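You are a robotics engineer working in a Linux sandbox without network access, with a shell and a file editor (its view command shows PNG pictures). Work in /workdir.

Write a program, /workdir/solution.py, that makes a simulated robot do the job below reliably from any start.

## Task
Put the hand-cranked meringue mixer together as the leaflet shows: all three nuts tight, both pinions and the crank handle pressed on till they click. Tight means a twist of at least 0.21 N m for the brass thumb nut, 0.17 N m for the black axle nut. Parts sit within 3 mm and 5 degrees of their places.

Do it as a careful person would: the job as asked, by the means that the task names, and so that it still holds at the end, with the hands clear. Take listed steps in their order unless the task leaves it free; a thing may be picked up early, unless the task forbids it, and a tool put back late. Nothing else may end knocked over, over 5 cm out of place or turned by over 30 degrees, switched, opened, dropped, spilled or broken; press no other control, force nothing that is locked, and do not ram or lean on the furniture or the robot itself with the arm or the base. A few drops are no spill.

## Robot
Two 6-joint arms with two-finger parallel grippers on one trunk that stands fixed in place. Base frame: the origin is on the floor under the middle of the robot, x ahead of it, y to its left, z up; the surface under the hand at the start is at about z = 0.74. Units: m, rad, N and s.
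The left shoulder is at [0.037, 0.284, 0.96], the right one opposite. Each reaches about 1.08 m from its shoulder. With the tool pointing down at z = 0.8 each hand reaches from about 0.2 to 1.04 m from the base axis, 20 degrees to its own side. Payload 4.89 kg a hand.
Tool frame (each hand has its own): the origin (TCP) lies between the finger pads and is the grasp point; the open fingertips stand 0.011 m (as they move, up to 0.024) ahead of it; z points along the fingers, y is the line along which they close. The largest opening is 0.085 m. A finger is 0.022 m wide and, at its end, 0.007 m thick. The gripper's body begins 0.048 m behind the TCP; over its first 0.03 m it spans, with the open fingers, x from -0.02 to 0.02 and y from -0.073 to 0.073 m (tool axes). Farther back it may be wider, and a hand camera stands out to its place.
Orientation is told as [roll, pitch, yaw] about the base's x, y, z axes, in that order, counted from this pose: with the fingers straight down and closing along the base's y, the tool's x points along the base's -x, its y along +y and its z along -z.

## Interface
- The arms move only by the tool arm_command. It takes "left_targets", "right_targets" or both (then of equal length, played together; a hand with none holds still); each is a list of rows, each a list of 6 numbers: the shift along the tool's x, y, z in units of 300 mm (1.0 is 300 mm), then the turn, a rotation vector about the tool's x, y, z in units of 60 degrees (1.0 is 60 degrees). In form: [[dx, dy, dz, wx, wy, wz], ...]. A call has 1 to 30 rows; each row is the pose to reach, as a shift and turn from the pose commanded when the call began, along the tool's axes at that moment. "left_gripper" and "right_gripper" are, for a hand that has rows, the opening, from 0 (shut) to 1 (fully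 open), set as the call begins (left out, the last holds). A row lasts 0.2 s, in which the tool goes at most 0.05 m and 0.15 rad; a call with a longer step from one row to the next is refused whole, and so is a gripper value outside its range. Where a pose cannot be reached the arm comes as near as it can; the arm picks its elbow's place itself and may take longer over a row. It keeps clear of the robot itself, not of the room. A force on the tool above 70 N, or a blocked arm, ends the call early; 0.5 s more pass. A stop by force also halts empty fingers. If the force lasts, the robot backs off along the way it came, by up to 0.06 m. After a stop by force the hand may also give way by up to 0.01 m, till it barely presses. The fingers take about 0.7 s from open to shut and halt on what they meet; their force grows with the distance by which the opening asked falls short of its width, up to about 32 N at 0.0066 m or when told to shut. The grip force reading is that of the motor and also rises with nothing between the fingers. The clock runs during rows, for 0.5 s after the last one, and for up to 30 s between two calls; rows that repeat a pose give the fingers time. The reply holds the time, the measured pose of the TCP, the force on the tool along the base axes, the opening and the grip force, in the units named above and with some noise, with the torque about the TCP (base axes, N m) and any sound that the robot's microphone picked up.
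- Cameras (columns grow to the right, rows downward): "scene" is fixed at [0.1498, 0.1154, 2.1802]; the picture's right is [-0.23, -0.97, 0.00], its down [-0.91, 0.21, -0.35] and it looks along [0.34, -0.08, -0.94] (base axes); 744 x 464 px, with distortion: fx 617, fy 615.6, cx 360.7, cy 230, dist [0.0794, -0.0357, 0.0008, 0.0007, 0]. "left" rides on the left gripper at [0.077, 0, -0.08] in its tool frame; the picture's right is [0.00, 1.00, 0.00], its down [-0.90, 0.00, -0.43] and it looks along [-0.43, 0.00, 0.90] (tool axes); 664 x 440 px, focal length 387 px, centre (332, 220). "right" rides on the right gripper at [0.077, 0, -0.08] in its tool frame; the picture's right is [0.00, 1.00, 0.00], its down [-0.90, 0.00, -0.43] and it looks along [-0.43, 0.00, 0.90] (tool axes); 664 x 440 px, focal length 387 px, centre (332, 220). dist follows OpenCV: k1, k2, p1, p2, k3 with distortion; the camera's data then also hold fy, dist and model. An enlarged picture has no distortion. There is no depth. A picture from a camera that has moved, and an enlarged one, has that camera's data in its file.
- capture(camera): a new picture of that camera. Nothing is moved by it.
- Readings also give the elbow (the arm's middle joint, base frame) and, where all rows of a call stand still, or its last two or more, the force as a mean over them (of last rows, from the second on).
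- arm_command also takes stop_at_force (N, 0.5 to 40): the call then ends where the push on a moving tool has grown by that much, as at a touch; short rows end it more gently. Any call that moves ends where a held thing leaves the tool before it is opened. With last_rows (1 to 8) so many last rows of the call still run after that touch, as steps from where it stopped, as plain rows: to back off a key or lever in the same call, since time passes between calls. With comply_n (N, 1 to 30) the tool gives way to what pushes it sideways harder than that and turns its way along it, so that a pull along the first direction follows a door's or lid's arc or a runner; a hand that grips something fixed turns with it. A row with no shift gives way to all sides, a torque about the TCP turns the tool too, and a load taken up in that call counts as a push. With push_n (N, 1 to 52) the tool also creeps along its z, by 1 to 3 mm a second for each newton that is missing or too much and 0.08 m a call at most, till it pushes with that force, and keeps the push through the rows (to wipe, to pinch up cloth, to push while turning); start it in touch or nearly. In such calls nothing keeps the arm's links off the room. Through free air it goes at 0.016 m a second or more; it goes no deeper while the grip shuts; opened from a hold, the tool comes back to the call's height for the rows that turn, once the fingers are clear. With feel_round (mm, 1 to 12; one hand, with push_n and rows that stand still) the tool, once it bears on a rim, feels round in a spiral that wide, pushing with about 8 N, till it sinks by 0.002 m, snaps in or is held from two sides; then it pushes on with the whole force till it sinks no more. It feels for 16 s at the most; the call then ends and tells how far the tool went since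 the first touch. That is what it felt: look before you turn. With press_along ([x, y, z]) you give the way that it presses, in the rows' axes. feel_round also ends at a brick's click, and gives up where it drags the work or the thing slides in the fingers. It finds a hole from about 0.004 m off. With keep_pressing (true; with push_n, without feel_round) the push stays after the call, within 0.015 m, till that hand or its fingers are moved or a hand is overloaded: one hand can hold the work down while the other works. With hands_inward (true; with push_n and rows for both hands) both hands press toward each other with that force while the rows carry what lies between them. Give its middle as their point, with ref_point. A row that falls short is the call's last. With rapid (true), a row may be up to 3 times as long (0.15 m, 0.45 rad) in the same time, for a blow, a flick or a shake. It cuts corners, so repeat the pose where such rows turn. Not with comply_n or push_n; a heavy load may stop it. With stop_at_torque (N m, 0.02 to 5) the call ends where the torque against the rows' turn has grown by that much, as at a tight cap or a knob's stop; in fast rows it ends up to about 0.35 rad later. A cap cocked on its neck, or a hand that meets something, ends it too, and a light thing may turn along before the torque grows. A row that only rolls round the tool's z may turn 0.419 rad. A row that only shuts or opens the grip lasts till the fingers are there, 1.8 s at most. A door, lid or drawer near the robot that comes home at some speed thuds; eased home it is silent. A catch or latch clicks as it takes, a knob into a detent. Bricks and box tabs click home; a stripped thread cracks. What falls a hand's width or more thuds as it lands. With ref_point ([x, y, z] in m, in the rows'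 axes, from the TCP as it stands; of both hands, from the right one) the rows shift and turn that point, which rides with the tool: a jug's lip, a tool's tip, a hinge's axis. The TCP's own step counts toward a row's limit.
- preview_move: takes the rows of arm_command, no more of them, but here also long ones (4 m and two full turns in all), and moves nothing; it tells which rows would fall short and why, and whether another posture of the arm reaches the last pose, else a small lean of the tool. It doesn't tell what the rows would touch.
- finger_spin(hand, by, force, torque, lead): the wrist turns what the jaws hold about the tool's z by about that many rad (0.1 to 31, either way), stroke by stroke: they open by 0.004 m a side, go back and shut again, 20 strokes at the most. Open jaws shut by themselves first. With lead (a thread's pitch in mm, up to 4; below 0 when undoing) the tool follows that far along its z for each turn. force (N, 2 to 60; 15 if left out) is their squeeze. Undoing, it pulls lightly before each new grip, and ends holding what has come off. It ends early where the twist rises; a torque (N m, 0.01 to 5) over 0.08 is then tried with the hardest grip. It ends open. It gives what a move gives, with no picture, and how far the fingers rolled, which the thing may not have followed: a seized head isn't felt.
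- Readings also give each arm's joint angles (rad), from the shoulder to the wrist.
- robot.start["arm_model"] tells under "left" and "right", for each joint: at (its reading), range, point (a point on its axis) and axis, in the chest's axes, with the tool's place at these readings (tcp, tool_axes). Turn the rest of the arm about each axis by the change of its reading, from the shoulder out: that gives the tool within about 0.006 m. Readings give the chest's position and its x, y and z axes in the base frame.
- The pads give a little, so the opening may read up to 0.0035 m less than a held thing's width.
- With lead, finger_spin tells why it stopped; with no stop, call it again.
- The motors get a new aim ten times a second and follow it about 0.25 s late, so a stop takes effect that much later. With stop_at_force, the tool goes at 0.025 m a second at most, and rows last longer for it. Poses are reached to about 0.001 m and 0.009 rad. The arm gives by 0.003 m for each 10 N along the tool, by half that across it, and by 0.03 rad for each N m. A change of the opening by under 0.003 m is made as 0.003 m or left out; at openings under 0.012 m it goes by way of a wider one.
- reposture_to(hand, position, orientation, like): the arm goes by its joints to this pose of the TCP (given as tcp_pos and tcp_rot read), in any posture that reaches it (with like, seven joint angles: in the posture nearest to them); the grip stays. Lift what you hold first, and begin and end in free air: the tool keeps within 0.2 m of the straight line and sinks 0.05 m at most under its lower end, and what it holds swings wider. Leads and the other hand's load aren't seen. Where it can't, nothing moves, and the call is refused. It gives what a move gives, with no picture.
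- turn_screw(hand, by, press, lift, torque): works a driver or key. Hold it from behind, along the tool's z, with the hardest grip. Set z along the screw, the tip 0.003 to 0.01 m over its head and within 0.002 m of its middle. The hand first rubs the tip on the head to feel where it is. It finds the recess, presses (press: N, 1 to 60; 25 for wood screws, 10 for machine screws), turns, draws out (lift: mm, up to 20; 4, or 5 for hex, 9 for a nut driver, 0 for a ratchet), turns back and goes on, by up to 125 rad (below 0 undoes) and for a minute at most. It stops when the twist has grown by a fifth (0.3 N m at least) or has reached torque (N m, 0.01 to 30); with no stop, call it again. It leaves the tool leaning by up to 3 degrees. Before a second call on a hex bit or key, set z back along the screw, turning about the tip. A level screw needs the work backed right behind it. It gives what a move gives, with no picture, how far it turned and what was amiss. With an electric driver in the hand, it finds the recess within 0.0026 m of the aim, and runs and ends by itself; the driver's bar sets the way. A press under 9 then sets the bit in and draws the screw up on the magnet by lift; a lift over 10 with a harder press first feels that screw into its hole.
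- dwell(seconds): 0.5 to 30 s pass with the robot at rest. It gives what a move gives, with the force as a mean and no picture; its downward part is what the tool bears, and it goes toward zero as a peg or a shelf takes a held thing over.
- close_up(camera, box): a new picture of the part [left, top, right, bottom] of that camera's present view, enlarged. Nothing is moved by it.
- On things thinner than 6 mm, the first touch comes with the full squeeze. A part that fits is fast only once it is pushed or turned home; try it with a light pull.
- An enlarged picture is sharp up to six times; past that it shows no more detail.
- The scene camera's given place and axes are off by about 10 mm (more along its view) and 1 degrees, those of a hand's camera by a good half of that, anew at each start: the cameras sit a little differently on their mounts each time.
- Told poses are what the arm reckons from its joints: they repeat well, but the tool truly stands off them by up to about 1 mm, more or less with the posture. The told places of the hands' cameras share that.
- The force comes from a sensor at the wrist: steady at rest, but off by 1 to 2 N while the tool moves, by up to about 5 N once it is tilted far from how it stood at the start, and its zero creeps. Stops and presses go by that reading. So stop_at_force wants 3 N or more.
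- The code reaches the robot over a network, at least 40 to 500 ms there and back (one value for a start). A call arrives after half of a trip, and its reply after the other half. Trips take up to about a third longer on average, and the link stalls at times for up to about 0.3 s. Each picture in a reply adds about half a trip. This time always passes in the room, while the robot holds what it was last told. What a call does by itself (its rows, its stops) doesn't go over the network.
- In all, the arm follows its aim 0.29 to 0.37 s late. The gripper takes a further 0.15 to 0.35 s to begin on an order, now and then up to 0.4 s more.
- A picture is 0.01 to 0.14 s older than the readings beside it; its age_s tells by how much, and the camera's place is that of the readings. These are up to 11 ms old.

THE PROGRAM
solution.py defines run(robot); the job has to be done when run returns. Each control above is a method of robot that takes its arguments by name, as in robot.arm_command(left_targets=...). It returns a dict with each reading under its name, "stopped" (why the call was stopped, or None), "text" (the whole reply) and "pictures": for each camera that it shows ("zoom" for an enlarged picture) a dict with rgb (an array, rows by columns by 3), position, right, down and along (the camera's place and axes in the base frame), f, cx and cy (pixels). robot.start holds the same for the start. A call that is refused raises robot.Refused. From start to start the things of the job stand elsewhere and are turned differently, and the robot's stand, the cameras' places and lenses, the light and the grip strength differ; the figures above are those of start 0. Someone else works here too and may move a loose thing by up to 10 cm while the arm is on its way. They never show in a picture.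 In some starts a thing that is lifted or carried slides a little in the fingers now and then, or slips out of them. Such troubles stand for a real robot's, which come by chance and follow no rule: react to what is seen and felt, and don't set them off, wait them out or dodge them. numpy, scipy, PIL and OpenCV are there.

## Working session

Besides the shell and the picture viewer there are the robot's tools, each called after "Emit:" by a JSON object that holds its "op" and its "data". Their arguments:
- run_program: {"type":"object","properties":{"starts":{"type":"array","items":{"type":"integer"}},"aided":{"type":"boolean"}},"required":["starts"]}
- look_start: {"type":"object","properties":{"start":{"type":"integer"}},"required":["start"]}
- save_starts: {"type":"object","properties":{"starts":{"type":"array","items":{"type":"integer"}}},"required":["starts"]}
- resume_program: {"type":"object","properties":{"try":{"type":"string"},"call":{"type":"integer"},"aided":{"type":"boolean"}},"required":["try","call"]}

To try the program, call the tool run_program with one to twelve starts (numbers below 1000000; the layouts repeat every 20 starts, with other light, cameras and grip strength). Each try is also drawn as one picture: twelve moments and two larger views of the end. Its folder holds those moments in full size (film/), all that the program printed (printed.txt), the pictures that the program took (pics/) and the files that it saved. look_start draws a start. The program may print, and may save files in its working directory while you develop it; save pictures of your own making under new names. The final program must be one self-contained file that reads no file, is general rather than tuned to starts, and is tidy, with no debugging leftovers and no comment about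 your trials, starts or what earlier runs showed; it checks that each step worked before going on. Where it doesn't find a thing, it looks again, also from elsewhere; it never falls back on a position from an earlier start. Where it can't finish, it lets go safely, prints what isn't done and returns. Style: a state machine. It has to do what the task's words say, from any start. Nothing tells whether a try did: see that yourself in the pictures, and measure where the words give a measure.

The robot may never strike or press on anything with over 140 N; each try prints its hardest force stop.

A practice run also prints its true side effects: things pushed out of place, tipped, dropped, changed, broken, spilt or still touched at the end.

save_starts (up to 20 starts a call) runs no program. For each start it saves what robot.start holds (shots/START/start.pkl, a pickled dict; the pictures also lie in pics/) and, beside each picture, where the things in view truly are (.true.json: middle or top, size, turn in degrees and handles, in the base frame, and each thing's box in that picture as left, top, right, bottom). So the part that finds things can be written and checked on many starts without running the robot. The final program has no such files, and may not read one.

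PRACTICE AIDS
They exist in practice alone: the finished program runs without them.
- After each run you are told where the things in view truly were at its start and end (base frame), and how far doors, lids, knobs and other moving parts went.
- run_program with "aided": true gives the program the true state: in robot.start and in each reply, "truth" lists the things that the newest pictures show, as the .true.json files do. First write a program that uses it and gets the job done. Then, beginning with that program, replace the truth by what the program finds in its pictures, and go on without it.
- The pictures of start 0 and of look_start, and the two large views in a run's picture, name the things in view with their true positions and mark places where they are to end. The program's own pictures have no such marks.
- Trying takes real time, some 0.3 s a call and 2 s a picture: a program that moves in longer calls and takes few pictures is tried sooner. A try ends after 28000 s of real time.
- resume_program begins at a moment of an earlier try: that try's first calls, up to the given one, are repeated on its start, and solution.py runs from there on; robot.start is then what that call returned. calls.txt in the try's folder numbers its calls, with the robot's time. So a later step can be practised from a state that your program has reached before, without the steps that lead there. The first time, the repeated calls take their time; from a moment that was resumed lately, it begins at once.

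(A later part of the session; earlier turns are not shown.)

```bash
cd /workdir; cat dev/s6_find.py
```

```text
# ---------------------------------------------------------------- finding things by their colour

ANY = (-9, 9)
# Log colours against the table's wood: brightness, red over green, green over blue, and redness beyond wood's.
COLOURS = {
    "teal": (ANY, (-9, -0.42), (-0.58, 9), ANY),
    "blue": (ANY, (-9, -0.35), (-9, -0.58), ANY),
    "red": (ANY, (0.36, 9), (-9, 0.15), ANY),
    "brass": (ANY, (-0.2, 0.2), (0.33, 9), ANY),
    "copper": (ANY, (0.07, 9), (-0.06, 9), ANY),
    "brown": ((-9, 0.1), (-0.05, 0.3), (-9, 0.15), (0.06, 9)),
    "black": ((-9, -0.3), (-0.38, -0.09), (-0.55, -0.12), ANY),
    "pale": ((-0.25, 9), (-0.36, -0.17), (-0.5, -0.24), ANY),
    "steel": (ANY, (-0.38, -0.1), (-0.55, -0.22), ANY),
    "wood": ((-0.6, 0.4), (-0.06, 0.06), (-0.1, 0.1), ANY),
    "pine": ((0.05, 9), (-0.23, -0.1), (-0.24, -0.07), ANY),
}
COLOUR_OF = {"stand": "teal", "bridge": "teal", "bowl": "copper", "ring": "black", "gear": "red", "beater": "pale",
             "handle": "brown", "thumb nut": "brass", "pinion": "blue", "cap nut": "black", "spacer": "pale",
             "washer": "pale"}
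CELL = 3 * MM
BOARD = 9 * MM


def tones(rgb):
    red, green, blue = np.moveaxis(np.log(cv2.GaussianBlur(rgb.astype(np.float32), (0, 0), 0.9) + 4), -1, 0)
    return np.stack([(red + green + blue) / 3, red - green, green - blue], -1)


def table_tone(views):
    """The commonest colour in pictures of the work place, which is the table's."""
    seen = np.concatenate([tones(view.rgb)[::4, ::4].reshape(-1, 3) for view in views])
    counts, us, vs = np.histogram2d(seen[:, 1], seen[:, 2], [np.arange(0.18, 0.7, 0.02), np.arange(0.2, 0.9, 0.02)])
    i, j = np.unravel_index(cv2.GaussianBlur(counts, (0, 0), 1).argmax(), counts.shape)
    return np.median(seen[(np.abs(seen[:, 1] - us[i]) < 0.07) & (np.abs(seen[:, 2] - vs[j]) < 0.09)], 0)


def sample(picture, pixels):
    """The picture's values at the pixels, zero outside it."""
    at = np.clip(pixels, -9, 9999).astype(np.float32)
    return cv2.remap(picture, at.reshape(-1, *at.shape[-2:]), None, cv2.INTER_LINEAR).reshape(at.shape[:-1])


class Sight:
    """A view sorted into colours; open marks where it shows the table top with none of the covers before it."""

    def __init__(self, view, table, covers=()):
        self.view, self.masks = view, {}
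        light, u, v = np.moveaxis(tones(view.rgb) - np.float32(table), -1, 0)
        self.tones = light, u, v, u - 0.7 * v
        grid = np.stack(np.meshgrid(*(np.arange(2, n, 4) for n in view.size)), -1)
        hidden = behind_fingers(view, view.camera.p + view.rays(grid).reshape(-1, 3)).reshape(grid.shape[:2])
        hidden = cv2.dilate(cv2.resize(hidden.astype(np.uint8), view.size.tolist()), np.ones((9, 9), np.uint8))
        self.free = 1 - hidden.astype(np.float32)
        self.open = np.zeros_like(self.free)
        top = cv2.erode(np.uint8(self.mask("wood") + self.mask("pine") > 0.5), np.ones((9, 9), np.uint8))
        if top.any():
            cv2.fillConvexPoly(self.open, cv2.convexHull(cv2.findNonZero(top)), 1)
        self.open *= self.free
        for cover in covers:
            ahead = cover.points[view.depth(cover.points) > 0.03]
            if len(ahead) > 2:
                cv2.fillConvexPoly(self.open, cv2.convexHull(view.project(ahead).astype(np.int32)), 0)

    def mask(self, colour):
        if colour not in self.masks:
            within = [np.clip(np.minimum(tone - low, high - tone) / 0.04 + 0.5, 0, 1)
                      for tone, (low, high) in zip(self.tones, COLOURS[colour])]
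            self.masks[colour] = np.prod(within, 0) * self.free
        return self.masks[colour]


@dataclass(eq=False)
class Thing:
    """Something in the work place; margin is how far it may be from where it is thought to be."""
    kind: str
    shape: Shape
    pose: Pose
    margin: float = 0.0

    @property
    def points(self):
        return self.pose(self.shape.skin)

    @property
    def heart(self):
        return self.pose(self.shape.heart)


def find_leaflet(points, table):
    """The leaflet as a tent: the slanted plane through most of the features above the table."""
    points = points[(points[:, 2] > table + 0.025) & (points[:, 2] < table + 0.4)]
    picks = points[np.random.default_rng(0).integers(len(points), size=(300, 3))]
    normals = unit(np.cross(picks[:, 1] - picks[:, 0], picks[:, 2] - picks[:, 0]))
    near = np.abs(normals @ points.T - np.sum(normals * picks[:, 0], 1)[:, None]) < 4 * MM
    sheet = points[near[np.argmax(near.sum(1) * (np.abs(np.abs(normals[:, 2]) - 0.5) < 0.4))]]
    normal = np.linalg.svd(sheet - sheet.mean(0), full_matrices=False)[2][2]
    back = level(heading(-normal * np.sign(normal[2])))
    across, run = np.cross(back, Z), abs(normal[2]) / norm(normal[:2])
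    left, right = np.percentile(sheet @ across, [0.3, 99.7]) + (-0.025, 0.025)
    height = np.percentile(sheet[:, 2], 99.9) + 0.03 - table
    foot = np.mean(sheet @ back - (sheet[:, 2] - table) * run)
    tent = np.array([(0, 0), (height * run + 0.03, 0), (height * run, height)]) / MM
    return Thing("leaflet", Shape(Prism(tent, 0, (right - left) / MM, spacing=8), spacing=8),
                 Pose(back * foot + across * left + Z * table, np.column_stack([back, Z, across])))


def level_grid(low, high, height, cell=CELL):
    plane = np.moveaxis(np.mgrid[low[0]:high[0]:cell, low[1]:high[1]:cell], 0, -1)
    return np.dstack([plane, np.full(plane.shape[:2], height)])


def plan_view(sights, colour, grid):
    """How much each point of a level grid looks like the colour, over all the views that see it."""
    total, weight = np.zeros(grid.shape[:2], np.float32), np.full(grid.shape[:2], 1.0, np.float32)
    for sight in sights:
        pixels, depth = sight.view.project(grid), np.maximum(sight.view.depth(grid), 0.1)
        trust = sample(sight.open, pixels) / depth ** 3
        total += sample(sight.mask(colour), pixels) * trust
        weight += trust
    return total / weight


def resting_turns(kind):
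    """The ways a thing may rest, as lists of rotations that put its colour at one height."""
    shape = SHAPES[kind]
    spins = np.arange(0, shape.period, 0.1) if kind in ("stand", "bridge") else [0]
    ways = [[turn(Z * spin) for spin in spins]]
    if kind in ("handle", "beater"):
        ways.append([turn(Z * spin) @ turn(Y * np.pi / 2) for spin in np.arange(16) * np.pi / 8])
    return ways


def footprint(points):
    """A filter that rewards colour under the points and faults it just around them."""
    half = int(np.abs(points[:, :2]).max() / CELL) + 6
    inside = np.zeros((2 * half + 1,) * 2, np.uint8)
    inside[tuple(np.round(points[:, :2] * 0.96 / CELL + half).astype(int).T)] = 1
    inside = cv2.morphologyEx(inside, cv2.MORPH_CLOSE, np.ones((3, 3), np.uint8))
    near, far = (cv2.dilate(inside, cv2.getStructuringElement(cv2.MORPH_ELLIPSE, (n, n))) for n in (3, 9))
    return np.float32(inside / inside.sum() - (far - near) / (far - near).sum())


def spot(kind, sights, ground, low, high):
    """Rough poses of whatever looks like this kind between two corners, best first, with their scores."""
    shape, found = SHAPES[kind], []
    bare = sum(plan_view(sights, colour, level_grid(low, high, ground)) for colour in ("wood", "pine", "teal", "copper"))
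    on_table = np.clip(cv2.blur(bare, (max(21, int(3.5 * shape.paint_reach / CELL)),) * 2) * 4 - 1, 0, 1)
    for turns in resting_turns(kind):
        height = ground - ((shape.corners - shape.heart) @ turns[0][2]).min()
        grid = level_grid(low, high, height)
        picture = plan_view(sights, COLOUR_OF[kind], grid)
        scores = np.array([cv2.filter2D(picture, -1, footprint((shape.paint - shape.heart) @ R.T),
                                        borderType=cv2.BORDER_CONSTANT) for R in turns])
        best = scores.max(0) * on_table
        for i, j in np.argwhere((best > 0.12) & (best >= cv2.dilate(best, np.ones((7, 7), np.uint8)))):
            R = turns[scores[:, i, j].argmax()]
            found.append((float(best[i, j]), Pose(grid[i, j] - R @ shape.heart, R)))
    kept = []
    for score, pose in sorted(found, key=lambda f: -f[0]):
        if all(norm((pose(shape.heart) - other(shape.heart))[:2]) > shape.paint_reach for _, other in kept):
            kept.append((score, pose))
    return kept


def directions(count):
    """Evenly spread directions, from straight up to straight down."""
    up = np.linspace(1, -1, count)
    return np.array([level(2.39996 * k) * np.sqrt(1 - z * z) + Z * z for k, z in enumerate(up)])


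def trial_poses(kind, guess, sights):
    """The few poses near a guess whose silhouettes match the part's colour best."""
    shape, heart = SHAPES[kind], guess(SHAPES[kind].heart)
    if shape.paint_reach < 0.04:
        turns = [swing(Z, axis) for axis in directions(120)]
    else:
        turns = [guess.R] + [turn(level(k * np.pi / 4) * tilt) @ guess.R for k in range(8) for tilt in (0.12, 0.24)]
    cell, half, slack = max(1.2 * MM, shape.paint_reach / 24), 30, 9
    shifts = np.mgrid[-6:7, -6:7, -6:7].reshape(3, -1).T * cell
    scores = np.zeros((len(turns), len(shifts)))
    for sight in sights:
        view = sight.view
        centre, zoom = view.project(heart), cell * view.f / view.depth(heart)
        grid = np.moveaxis(np.mgrid[-half - slack:half + slack + 1, -half - slack:half + slack + 1], 0, -1)[..., ::-1]
        gain = cv2.blur(sight.mask(COLOUR_OF[kind]) - 0.4 * sight.free, (int(zoom) | 1,) * 2)
        patch = sample(gain, centre + grid * zoom)
        lookup = (view.project(heart + shifts)[None] - centre) / zoom + slack
        for k, R in enumerate(turns):
            cells = np.round((view.project(heart + (shape.paint - shape.heart) @ R.T) - centre) / zoom).astype(int)
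            figure = np.zeros((2 * half + 1,) * 2, np.float32)
            figure[tuple(np.clip(cells + half, 0, 2 * half).T[::-1])] = 1
            figure = cv2.blur(cv2.morphologyEx(figure, cv2.MORPH_CLOSE, np.ones((3, 3))), (3, 3)) ** 2
            scores[k] += sample(cv2.matchTemplate(patch, figure, cv2.TM_CCORR), lookup)[0]
    poses = []
    for k in np.argsort(-scores.max(1)):
        if all(angle_between(turns[k][:, 2], pose.axis) > (0.5 if len(turns) > 20 else 0.1) for pose in poses):
            poses.append(Pose(heart + shifts[scores[k].argmax()] - turns[k] @ shape.heart, turns[k]))
    return poses[:5]


def turned_to_pin(pose, sights):
    """The gear's pose, turned about its axis till the crank pin's top is on bare steel."""
    top = lift(circle(2 * MM, 8, (CRANK * MM, 0)), SHAPES["gear"].height)
    poses = [pose.spun(a) for a in np.arange(0, 2 * np.pi, 0.015)]
    points = np.array([p(top) for p in poses])
    steel = sum(sample(cv2.blur(s.mask("steel"), (5, 5)), s.view.project(points)) for s in sights).mean(1)
    return poses[int(np.argmax(steel))]


def best_spin(shape, pose, evidence, spans=(2, 1.2, 0.7), spring=None):
    """The best fit over the phases of a shape's teeth or lobes."""
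    spins = np.arange(3) * shape.period / 3 if 0 < shape.period < 1 else [0]
    return max((fit_shape(shape, start, evidence, spans, None if spring is None else (start, spring))
                for start in map(pose.spun, spins)), key=lambda fit: fit.support)


def with_colour(fit, kind, sights, evidence):
    """The fit, with the share of the part's visible paint that has the right colour."""
    paint = SHAPES[kind].paint
    points = fit.pose(paint[np.random.default_rng(0).integers(len(paint), size=500)])
    shares = np.concatenate([sample(sight.mask(COLOUR_OF[kind]), sight.view.project(points)[None])[0][seen]
                             for sight, seen in zip(sights, (e.visible(points) for e in evidence))])
    fit.colour = float(shares.mean()) if len(shares) else 0.0
    return fit


def refit(kind, pose, sight, screens, spring):
    """The pose of a thing that should be close to the given one, from a single view."""
    evidence = [Evidence(sight.view, None, screens)]
    return with_colour(best_spin(SHAPES[kind], pose, evidence, (3, 2, 1.2, 0.7), spring), kind, [sight], evidence)


def fit_in_hand(kind, pose, sight):
    """The pose of a part between the pads, where it may have slid or swivelled."""
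    shape, tool, evidence = SHAPES[kind], sight.view.tool, [Evidence(sight.view)]
    pads, closing = tool(Z * (fingertip(sight.view.opening) - 0.008)), tool.R[:, 1]

    def fitted(start):
        axes = np.column_stack([unit(np.cross(closing, start.axis)), closing, start.axis])
        spin = 0.03 if kind == "bridge" else 0.2
        spring = stiffness((0.003, 0.0015, 0.003), (0.04, 0.12, spin), axes, pads - start.p)
        return with_colour(best_spin(shape, start, evidence, (3, 2, 1.2, 0.7), spring), kind, [sight], evidence)

    best = fitted(pose)
    if best.support < 0.7:
        for swivel, drop in itertools.product((0, -0.2, 0.2, -0.45, 0.45), (0, 0.005)):
            R = turn(closing * swivel)
            best = max(best, fitted(Pose(pads + R @ (pose.p - pads) - Z * drop, R @ pose.R)), key=lambda fit: fit.merit)
    if kind.endswith("nut"):
        body = shape.solids[0]
        flipped = fitted(best.pose @ Pose(Z * (body.low + body.high), turn(X * np.pi)))
        best = flipped if flipped.support > best.support + 0.08 else best
    return best


def bore_merit(pose, sights):
    """For the blind nut: whether a dark bore shows where this pose has its underside face a camera."""
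    merit = 0.0
    for sight in sights:
        if unit(pose.p - sight.view.camera.p) @ pose.axis > 0.5:
            rings = np.array([pose(lift(circle(radius * MM, 12), 0)) for radius in (2, 7.5)])
            bore, face = np.median(sample(sight.tones[0], sight.view.project(rings)), 1)
            merit += 6 * np.clip(face - bore - 0.2, -0.2, 0.3)
    return merit


def identify(kind, guess, sights, screens=(), polish=2):
    """The pose of a part near a rough guess, however it lies."""
    shape = SHAPES[kind]
    coloured = [Evidence(s.view, s.mask(COLOUR_OF[kind]), screens) for s in sights]
    plain = [Evidence(s.view, None, screens) for s in sights]

    def refined(pose):
        pose = fit_shape(shape, pose, coloured, (6, 4, 3) if shape.paint_reach > 0.04 else (3, 2)).pose
        return best_spin(shape, turned_to_pin(pose, sights) if kind == "gear" else pose, plain)

    def merit(fit):
        return fit.merit + (bore_merit(fit.pose, sights) if kind == "cap nut" else 0)

    best = max(map(refined, [guess] + trial_poses(kind, guess, sights)), key=merit)
    for _ in range(polish):
        if 0.5 < best.support < 0.85:
            heart = best.pose(shape.heart)
            turns = [turn(level(k * np.pi / 3) * 0.25) @ best.pose.R for k in range(6)]
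            best = max([best] + [refined(Pose(heart - R @ shape.heart, R)) for R in turns], key=merit)
    if kind.endswith("nut"):
        body = shape.solids[0]
        flipped = best_spin(shape, best.pose @ Pose(Z * (body.low + body.high), turn(X * np.pi)), plain)
        best = max(best, flipped, key=merit)
    return with_colour(best, kind, sights, plain)


def recognise(kind, guess, sights, screens=(), polish=2):
    """The fit of this kind near the guess, or None where the other of spacer and washer fits better."""
    fit = identify(kind, guess, sights, screens, polish)
    rival = {"spacer": "washer", "washer": "spacer"}.get(kind)
    if fit.likely and rival:
        start = Pose(fit.pose(SHAPES[kind].heart) - SHAPES[rival].heart)
        if identify(rival, start, sights, screens, 0).merit > fit.merit:
            return None
    return fit


def best_sights(sights, points, count):
    """The views that show most of the points, and from nearest."""
    def worth(sight):
        return np.sum(sample(sight.open, sight.view.project(points)[None]) / sight.view.depth(points).clip(0.1) ** 2)
    return sorted(sights, key=worth, reverse=True)[:count]
```

```bash
cd /workdir; cat dev/s7_plan.py
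```

```text
# ---------------------------------------------------------------- the work place

AREA = np.array([(0.22, -0.72), (1.05, 0.72)])
SEARCH_ORDER = ("bridge", "bowl", "ring", "gear", "beater", "handle", "thumb nut", "pinion", "cap nut", "spacer",
                "washer")


def standing(pose):
    """The pose with its tilt taken out."""
    return Pose(pose.p, turn(Z * heading(pose.R[:, 0])))


class Bench:
    """What is known to be on the table: fittings, the mixer so far (the stand first) and loose parts."""

    def __init__(self, table):
        self.table, self.leaflet = table, None
        self.fittings, self.mixer, self.loose, self.bare = [], [], [], np.zeros((0, 3))
        self.refuted = []

    @property
    def things(self):
        return [thing for thing in (self.leaflet, *self.fittings, *self.mixer, *self.loose) if thing]

    def screens(self, eyes, target, radius, without=()):
        """The things that may stand between a camera and a ball round the target."""
        def between(thing):
            points = thing.points[::3] - target
            for line in (unit(eye - target) for eye in eyes):
                if np.any((points @ line > -radius / 2) & (norm(np.cross(points, line)) < radius)):
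                    return True
            return False
        return [t for t in self.things if t.kind not in ("board", "leaflet") and t not in without and between(t)]

    def move_mixer(self, old, new):
        """Shifts and turns the whole mixer as one of its places went from old to new."""
        change = standing(new) @ standing(old).inv
        for thing in self.mixer:
            thing.pose = change @ thing.pose

    def take_stock(self, sights, wanted):
        """Finds the stand, the boards and the wanted loose parts in views of the whole table."""
        self.loose = []
        self.find_stand(sights)
        self.find_boards(sights)
        for kind in SEARCH_ORDER:
            for ground in self.grounds():
                missing = wanted.count(kind) - sum(thing.kind == kind for thing in self.loose)
                if missing:
                    self.loose += self.find_parts(kind, missing, sights, ground)
        grid = level_grid((0.3, -0.5), (0.7, 0.5), self.table, 0.01)
        wood = cv2.erode(cv2.blur(plan_view(sights, "wood", grid), (3, 3)), np.ones((9, 9)), borderValue=0)
        self.bare = grid[::2, ::2][wood[::2, ::2] > 0.5]

    def grounds(self):
        """Heights that a loose part may rest on: the table and the boards, then the ledges of the mixer."""
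        ledges = {"bowl": 15, "bridge": 8, "gear": 8}
        return [self.table + BOARD / 2] + [t.pose.p[2] + ledges[t.kind] * MM for t in self.mixer if t.kind in ledges]

    def find_stand(self, sights):
        shape = SHAPES["stand"]
        for _, guess in spot("stand", sights, self.table, *AREA)[:2]:
            guess = guess if guess.R[0, 0] > 0 else guess.spun(np.pi)
            self.mixer = self.mixer or [Thing("stand", shape, guess, 0.5 * MM)]
            self.move_mixer(self.mixer[0].pose, guess)
            evidence = [Evidence(s.view, None, self.mixer[1:]) for s in best_sights(sights, guess(shape.corners), 4)]
            fit = fit_shape(shape, guess, evidence, (8, 5, 3, 2, 1.2), (guess, stiffness(0.01, (0.003, 0.003, 0.1))))
            if fit.sound:
                self.move_mixer(guess, fit.pose)
                self.table = float(fit.pose.p[2])
                return
        raise Lost("the stand is not to be seen")

    def find_boards(self, sights):
        """The two boards as the largest patches of pine; one of them carries the beaters' cups."""
        pine = np.uint8(plan_view(sights, "pine", level_grid(*AREA, self.table + BOARD)) > 0.5)
        patches = cv2.findContours(cv2.morphologyEx(pine, cv2.MORPH_OPEN, np.ones((3, 3))), cv2.RETR_EXTERNAL,
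                                   cv2.CHAIN_APPROX_SIMPLE)[0]
        self.fittings, cups = [], []
        for patch in sorted(patches, key=cv2.contourArea)[-2:]:
            middle, _, angle = cv2.minAreaRect(np.float32(patch[:, 0, ::-1] * CELL + AREA[0]))
            pose = Pose([*middle, self.table], turn(Z * wrap(np.radians(angle), np.pi / 2)))
            self.fittings.append(Thing("board", SHAPES["board"], pose, 0.5 * MM))
            cups.append([self.fit_cup(Pose(pose(at)), sights) for at in CUPS])
        for fit in max(cups, key=lambda pair: pair[0].support + pair[1].support, default=[]):
            self.fittings.append(Thing("cup", SHAPES["cup"], fit.pose, 1 * MM))

    @staticmethod
    def fit_cup(pose, sights):
        evidence = [Evidence(s.view) for s in best_sights(sights, pose(SHAPES["cup"].corners), 3)]
        return fit_shape(SHAPES["cup"], pose, evidence, (4, 3, 2), (pose, stiffness((0.003, 0.003, 0.0005), 0.002)))

    def find_parts(self, kind, count, sights, ground):
        """Up to count parts of a kind; doubtful ones only where there are too few clear ones."""
        shape, clear, doubtful = SHAPES[kind], [], []
        for score, guess in spot(kind, sights, ground, *AREA)[:count + 4]:
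            if len(clear) == count or score < 0.2:
                break
            if self.taken(guess(shape.heart), COLOUR_OF[kind], clear):
                continue
            views = best_sights(sights, guess(shape.paint[::10]), 3)
            screens = self.screens([s.view.camera.p for s in views], guess(shape.heart), shape.paint_reach)
            fit = recognise(kind, guess, views, screens, 1)
            if not fit or not fit.likely or fit.pose(shape.corners)[:, 2].min() < self.table - 7 * MM:
                continue
            thing = Thing(kind, shape, fit.pose, 2.5 * MM)
            if not self.taken(thing.heart, COLOUR_OF[kind], clear):
                refuted = sum(k == kind and norm(place - thing.heart) < 0.015 for k, place in self.refuted)
                if fit.support > 0.66 and not refuted:
                    clear.append(thing)
                else:
                    doubtful.append((0.25 * refuted - fit.support, thing))
        for _, thing in sorted(doubtful, key=lambda d: d[0]):
            if len(clear) < count and not self.taken(thing.heart, COLOUR_OF[kind], clear):
                clear.append(thing)
        return clear

    def taken(self, point, colour, more):
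        """Whether a known thing of a like colour is already there."""
        alike = {"brown": ("brown", "copper", "red")}.get(colour, (colour,))
        return any(norm(t.points - point).min() < 9 * MM for t in self.things + more if COLOUR_OF.get(t.kind) in alike)

    def neighbours(self, part):
        """Small loose parts close to this one that have only been seen from afar."""
        return [t for t in self.loose if t is not part and t.margin > 1 * MM and t.shape.paint_reach < 0.03
                and norm(part.points - t.heart).min() < t.shape.paint_reach + 0.03]

    def free_spots(self, hand, part):
        """Bare places on the table with room for the part, those in front of the hand first."""
        others = np.concatenate([t.points[::7, :2] for t in self.things if t is not part])
        spots = []
        for place in sorted(self.bare[:, :2], key=lambda p: norm(p - (0.42, 0.16 * hand.side))):
            if all(norm(place - other) > 0.07 for other in spots):
                if norm(others - place).min() > part.shape.paint_reach + 0.04:
                    spots.append(place)
        return [np.append(place, self.table) for place in spots[:5]]


# ---------------------------------------------------------------- keeping clear

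FAR = 0.02
CEILING = 1.1


def gripper_boxes(opening, shut):
    """Low and high corners, in x, |y| and z of the tool, of boxes round the gripper as it shuts."""
    half, tip = opening / 2 / MM, fingertip(shut) / MM
    return np.moveaxis(np.array([
        [(-11, shut / 2 / MM, tip - 38), (11, half + 7.5, tip)], [(-8, half, tip - 45), (8, half + 13.5, tip - 6)],
        [(-19, half - 2, tip - 62), (19, half + 33, tip - 36)], [(-9, half, -50), (9, max(60, half + 33), -28)],
        [(-20, -9, -100), (20, 73, -47)], [(-38, -9, -190), (38, 38, -100)],
        [(-55, -9, -120), (0, 17, -78)], [(0, -9, -125), (99, 16, -82)]], np.float32) * MM, 1, 0)


def box_distance(points, low, high):
    outside = np.maximum(low - points, points - high)
    return norm(np.maximum(outside, 0)) + np.minimum(outside.max(-1), 0)


def parking(hand):
    return Pose([0.36, hand.side * 0.4, 1.02], tool_axes())


class Obstacles:
    """The things that one arm has to keep clear of."""

    def __init__(self, hand, things, table):
        self.hand, self.table = hand, table
        clouds = [thing.points for thing in things] or [np.full((1, 3), 9.0)]
        self.points = np.concatenate(clouds).astype(np.float32)
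        self.owners = np.repeat(np.arange(len(clouds)), [len(cloud) for cloud in clouds])
        self.margins = np.array([thing.margin for thing in things] or [0])
        self.tall = self.points[self.points[:, 2] > table + 0.012][::5]

    def gaps(self, tool, opening, shut=None, load=None):
        """The gripper's and its load's distance to each thing and to the table, then the arm's to everything."""
        low, high = gripper_boxes(opening, opening if shut is None else shut)
        local = (self.points - np.float32(tool.p)) @ np.float32(tool.R)
        folded = np.column_stack([local[:, 0], np.abs(local[:, 1]), local[:, 2]])
        near = np.all((folded > low.min(0) - FAR) & (folded < high.max(0) + FAR), 1)
        gaps = np.full(len(self.margins), FAR)
        np.minimum.at(gaps, self.owners[near], box_distance(folded[near, None], low, high).min(1))
        up = tool.R[2]
        lowest = tool.p[2] + np.min(np.minimum(low * up, high * up)[:, ::2].sum(1) - high[:, 1] * abs(up[1]))
        if load:
            inside = load.pose.inv(local)
            near = np.all((inside > load.shape.low - FAR) & (inside < load.shape.high + FAR), 1)
            np.minimum.at(gaps, self.owners[near], box_distance(inside[near], load.shape.low, load.shape.high))
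            lowest = min(lowest, (tool @ load.pose)(load.shape.corners)[:, 2].min())
        return np.append(gaps - self.margins, [min(lowest - self.table, FAR), self.arm_gap(tool)])

    def arm_gap(self, tool):
        solved = self.hand.linkage.solve(tool)
        if solved is None or abs(solved[0]) > self.hand.linkage.roll_limit - 0.15:
            return -1.0
        elbow, forearm_end, knuckle, wrist, _, forward = solved[1]
        links = [(tool.p - tool.axis * 0.17, wrist - tool.axis * 0.02), (knuckle, wrist + forward * 0.02),
                 (knuckle, forearm_end), (forearm_end, elbow)]
        other_hand = parking(self.hand).p[:2] * (1, -1)
        gaps = [wrist[0] - 0.27, AREA[1, 0] - 0.05 - wrist[0], AREA[1, 1] - 0.05 - abs(wrist[1]),
                norm(wrist[:2] - other_hand) - 0.25]
        for start, end in links:
            along = np.clip((self.tall - start) @ (end - start) / norm(end - start) ** 2, 0, 1)
            gaps.append(norm(self.tall - start - along[:, None] * (end - start)).min(initial=1) - 0.065)
            gaps.append(min(start[2], end[2]) - self.table - 0.075)
        return min(FAR, *gaps)

    def crowding(self, *arguments):
        """A cost that grows as the gaps close, and is infinite at a touch."""
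        gaps = self.gaps(*arguments)
        return np.inf if gaps.min() < 0.3 * MM else float(2 * np.sum(np.maximum(1 - gaps / (9 * MM), 0) ** 2))

    def can_reach(self, goal, load):
        with suppress(Trouble):
            return self.gaps(goal, self.hand.opening, None, load).min() > 0.012 and bool(self.route(goal, load))
        return False

    def overhead(self, pose, height):
        """A pose within reach over this one; if need be, upright and nearer to the robot."""
        upright, home = swing(pose.axis, -Z) @ pose.R, unit((self.hand.linkage.base - pose.p) * (1, 1, 0))
        options = [Pose([*pose.p[:2], height] + home * pull, R)
                   for pull, R in ((0, pose.R), (0, upright), (0.06, upright), (0.12, upright))]
        return next((option for option in options if self.arm_gap(option) > 0.005), options[0])

    def route(self, goal, load=None, step=0.04):
        """The legs to the goal, as lists of rows: straight if it is near, else up, across and down."""
        start, opening = self.hand.pose, self.hand.opening
        ends = [np.minimum(self.gaps(pose, opening, None, load), 0.014) - 2.5 * MM for pose in (start, goal)]

        def legs(corners, needs):
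            found = []
            for a, b, needed in zip(corners, corners[1:], needs):
                rows = self.hand.line(a, b, step)
                if not rows or any(np.any(self.gaps(row, opening, None, load) < needed) for row in rows):
                    return None
                found += [rows + [b]] * bool(norm(a.p - b.p) > 0.1 * MM or len(rows) > 1 or b is goal and not found)
            return found

        if norm(goal.p - start.p) < 0.12 and (found := legs([start, goal], [np.minimum(*ends)])):
            return found
        across = np.append(np.full(len(ends[0]) - 1, 0.012), min(ends[0][-1], ends[1][-1], 0.0))
        lowest = max(start.p[2], goal.p[2], self.table + 0.17)
        for detour in ([], [(0.5, (start.p[1] + goal.p[1]) / 2)]):
            for z in np.arange(lowest, max(CEILING, lowest + MM), 0.02):
                near = [pose.shifted(Z * min(0.05, z - pose.p[2])) for pose in (start, goal)]
                near = [raised if self.arm_gap(raised) > 0 else pose for raised, pose in zip(near, (start, goal))]
                high = [self.overhead(start, z), *(Pose([*xy, z], tool_axes()) for xy in detour), self.overhead(goal, z)]
                needs = [ends[0]] * 2 + [across] * (len(high) - 1) + [ends[1]] * 2
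                if found := legs([start, near[0], *high, near[1], goal], needs):
                    return found
        raise Trouble(f"no clear way for the {self.hand.name} hand to {goal.p.round(3)}")


def lookouts(bench, hand, thing):
    """Two tool poses from which the camera sees a thing aslant, from different sides."""
    obstacles, target = Obstacles(hand, bench.things, bench.table), thing.pose(thing.shape.middle)
    others = np.concatenate([t.points[::3] for t in bench.things if t is not thing and t.kind != "board"]) - target
    options = []
    for yaw in np.arange(-6, 7) * 0.42:
        R = tool_axes(yaw)
        line = R @ (np.sin(0.48), 0, -np.cos(0.48))
        for distance in np.arange(max(0.28, 3.1 * thing.shape.reach), 0.42, 0.03):
            tool = Pose(target + line * distance - R @ hand.mount.p, R)
            if tool.p[2] < CEILING and obstacles.gaps(tool, FULL_OPENING).min() > 0.015:
                aside = norm(np.cross(others[others @ line > thing.shape.reach / 2], line)).min(initial=1)
                options.append((3 * max(1 - aside / (thing.shape.reach + 3 * MM), 0) + 3 * distance, yaw, tool))
                break
    pairs = [(a[0] + b[0] + 0.1 * abs(a[1] + b[1]) + 0.6 * abs(b[1] - a[1] - 1.68), a[2], b[2])
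             for a, b in itertools.combinations(options, 2) if 0.8 < b[1] - a[1] < 3.2]
    if not pairs:
        return None
    return sorted(min(pairs, key=lambda pair: pair[0])[1:], key=lambda t: norm(rotvec(t.R @ hand.pose.R.T)))


# ---------------------------------------------------------------- choosing grasps

@dataclass(frozen=True)
class Grip:
    """Where a part is pinched (mm): its width over a band of heights, the fingertips' height, the offset of a wall."""
    width: float
    band: tuple
    tip: float
    offset: float = 0.0
    steepest: float = 1.2
    reversible: bool = False


STEEPEST = 1.3
GRIPS = {
    "ring": Grip(9.5, (4, 16), 6, 46.2, steepest=0.3),
    "bowl": Grip(4, (58, 76), 57, 60, steepest=0.1),
    "bridge": Grip(9, (0.7, 8), 0.7, steepest=0.3),
    "thumb nut": Grip(29, (4, 14), 3, steepest=0.55),
    "beater": Grip(8, (87, 97), 86.8),
    "pinion": Grip(23, (2, 13), 2, reversible=True),
    "spacer": Grip(21, (2, 13), 2, reversible=True),
    "gear": Grip(24, (10, 22), 10, steepest=0.55),
    "washer": Grip(22, (0, 3), -1.2, steepest=0.3, reversible=True),
    "cap nut": Grip(25, (2, 11), 2.5, steepest=0.55),
    "handle": Grip(22.5, (40, 51), 37),
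}


@dataclass
class Grasp:
    """A way to take a part: the tool's pose, the part's pose to go with it, and the opening to come in with."""
    cost: float
    tool: Pose
    part: Pose
    opening: float
    style: tuple

    @property
    def held(self):
        return self.tool.inv @ self.part


def pitch_of(held):
    """How far the tool leans when the part that it holds is upright."""
    return float(np.arctan2(held.axis[0], -held.axis[2]))


def yaw_cost(R):
    return 0.12 * abs(heading(np.cross(R[:, 1], Z)))


def finger_places(grip, pitch):
    """Fingertip places (height, depth past it) at which the pads cover enough of the band, with their costs."""
    middle, heights = np.mean(grip.band), np.linspace(*grip.band, 21)
    for rise in np.array([0, 1.7, 3.5, 6]) * (1 if abs(pitch) < 1.8 else -1):
        for depth in {middle - grip.tip, 3.0} if abs(pitch) > 0.5 else {middle - grip.tip}:
            above = heights - middle - rise
            share = np.mean((np.abs(above * np.sin(pitch)) < 10) & (depth + above * np.cos(pitch) > 0))
            if share > 0.5:
                yield (middle + rise) * MM, depth * MM, 2.5 * (1 - share) + 0.12 * abs(rise) + 0.3 * (depth == 3)


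def grasps(thing):
    """All the ways to pinch a part from above or aslant, cheapest first."""
    grip, found = GRIPS[thing.kind], []
    poses = [thing.pose] + [thing.pose @ Pose(Z * thing.shape.height, turn(X * np.pi))] * grip.reversible
    for pose in poses:
        closing = unit(np.cross(Z, pose.axis)) if abs(pose.axis[2]) < 0.998 else unit(np.cross(pose.axis, X))
        frame = Pose(pose.p, np.column_stack([np.cross(closing, pose.axis), closing, pose.axis]))
        frame, spins = (pose, 2) if thing.kind == "bridge" else (frame, 24)
        for spin, pitch in itertools.product(np.arange(spins) * 2 * np.pi / spins, np.radians(np.arange(-144, 145, 9))):
            R = frame.R @ tool_axes(spin, pitch)
            lean = angle_between(R[:, 2], -Z)
            if lean > 1.2 or abs(R[2, 1]) > 0.45:
                continue
            cost = 1.5 * abs(pitch) + 0.3 * (abs(pitch) > 0.01) + lean ** 2 + 2 * abs(R[2, 1]) + yaw_cost(R)
            for (height, depth, shallow), offset, (play, tight) in itertools.product(
                    finger_places(grip, pitch), {grip.offset, -grip.offset}, ((14, 0), (8, 0.4))):
                pad = frame.spun(spin)([0, offset * MM, height])
                tool = Pose(pad + R[:, 2] * (depth - fingertip(grip.width * MM)), R)
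                style = (pitch, height, depth, offset, spin if thing.shape.period > 6 else None)
                found.append(Grasp(cost + shallow + tight, tool, pose, (grip.width + play) * MM, style))
    return sorted(found, key=lambda grasp: grasp.cost)


def release_opening(kind):
    return (GRIPS[kind].width + 11) * MM


def best_setting(obstacles, kind, tools, rise):
    """Of the tool poses that set a part down, the one with most room on its way in: (cost, pose)."""
    best = (np.inf, None)
    for tool in sorted(tools, key=lambda t: yaw_cost(t.R)):
        cost = yaw_cost(tool.R) + 0.8 * max(-tool.R[2, 0], 0)
        for up in (0, rise / 2, rise):
            if cost < best[0]:
                cost += obstacles.crowding(tool.shifted(Z * up), release_opening(kind)) * (0.25 if up else 1)
        best = min(best, (cost, tool), key=lambda b: b[0])
    return best


def lined_up(tool, load, seat):
    """The tool pose nearest to this one that has the held part on its seat."""
    if load.shape.period > 6:
        return seat @ load.pose.inv
    R = swing(tool.R @ load.pose.axis, seat.axis) @ tool.R
    return Pose(seat.p - R @ load.pose.p, R)


def resting(R, load, place, height):
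    """The tool pose nearest to these axes that has the part over a place, upright or on its side."""
    axis = R @ load.pose.axis
    R = swing(axis, Z if axis[2] > 0.7 else unit(axis * (1, 1, 0))) @ R
    part = Pose(R=R) @ load.pose
    return Pose(np.append(place[:2] - part(load.shape.heart)[:2], height - part(load.shape.corners)[:, 2].min()), R)


def tool_turns(lean):
    return [tool_axes(yaw, lean) for yaw in np.arange(-8, 8) * np.pi / 8]


def onto_seat(obstacles, load, seat, rise):
    """The best tool pose that has the held part on its seat: (cost, pose)."""
    pitch = pitch_of(load.pose)
    if abs(pitch) > GRIPS[load.kind].steepest or pitch < -0.55:
        return np.inf, None
    turns = tool_turns(pitch)[:1 if load.shape.period > 6 else None]
    return best_setting(obstacles, load.kind, [lined_up(Pose(R=R), load, seat) for R in turns], rise)


def onto_table(obstacles, load, spots):
    """The best tool pose that has the held part on the table, upright if it can be, else on its side: (cost, pose)."""
    pitch, best = pitch_of(load.pose), (np.inf, None)
    for lean, extra in ((pitch, 3), (pitch - np.sign(pitch) * np.pi / 2, 7)):
        for rank, place in enumerate(spots):
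            if abs(lean) < STEEPEST and extra + 0.15 * rank < best[0]:
                tools = [resting(R, load, place, place[2]) for R in tool_turns(lean)]
                cost, tool = best_setting(obstacles, load.kind, tools, 0.04)
                best = min(best, (cost + extra + 0.15 * rank, tool), key=lambda b: b[0])
    return best


def plan_grasp(bench, hand, thing, seat, rise, spots, shuffle):
    """The cheapest grasp that takes a part to its seat, or else closer to upright on the table: (cost, grasp)."""
    around = Obstacles(hand, [t for t in bench.things if t is not thing], bench.table)
    itself = Obstacles(hand, [Thing(thing.kind, thing.shape, thing.pose)], -1.0)
    width, onward, best = GRIPS[thing.kind].width * MM, {}, (np.inf, None)
    for grasp in grasps(thing):
        if grasp.cost >= best[0]:
            break
        cost = grasp.cost + shuffle() + onward.get(grasp.style, 0)
        for obstacles, back, shut in ((itself, 0, None), (around, 0, width), (around, 0.045, None)):
            if cost < best[0]:
                cost += obstacles.crowding(grasp.tool.shifted(-grasp.tool.axis * back), grasp.opening, shut) / 2 ** bool(back)
        if cost < best[0] and grasp.style not in onward:
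            load = Thing(thing.kind, thing.shape, grasp.held)
            onward[grasp.style] = onto_seat(around, load, seat, rise)[0]
            if onward[grasp.style] > 3 and cost + 3 < best[0]:
                onward[grasp.style] = min(onward[grasp.style], onto_table(around, load, spots)[0])
            cost += onward[grasp.style]
        best = min(best, (cost, grasp), key=lambda b: b[0])
    return best
```

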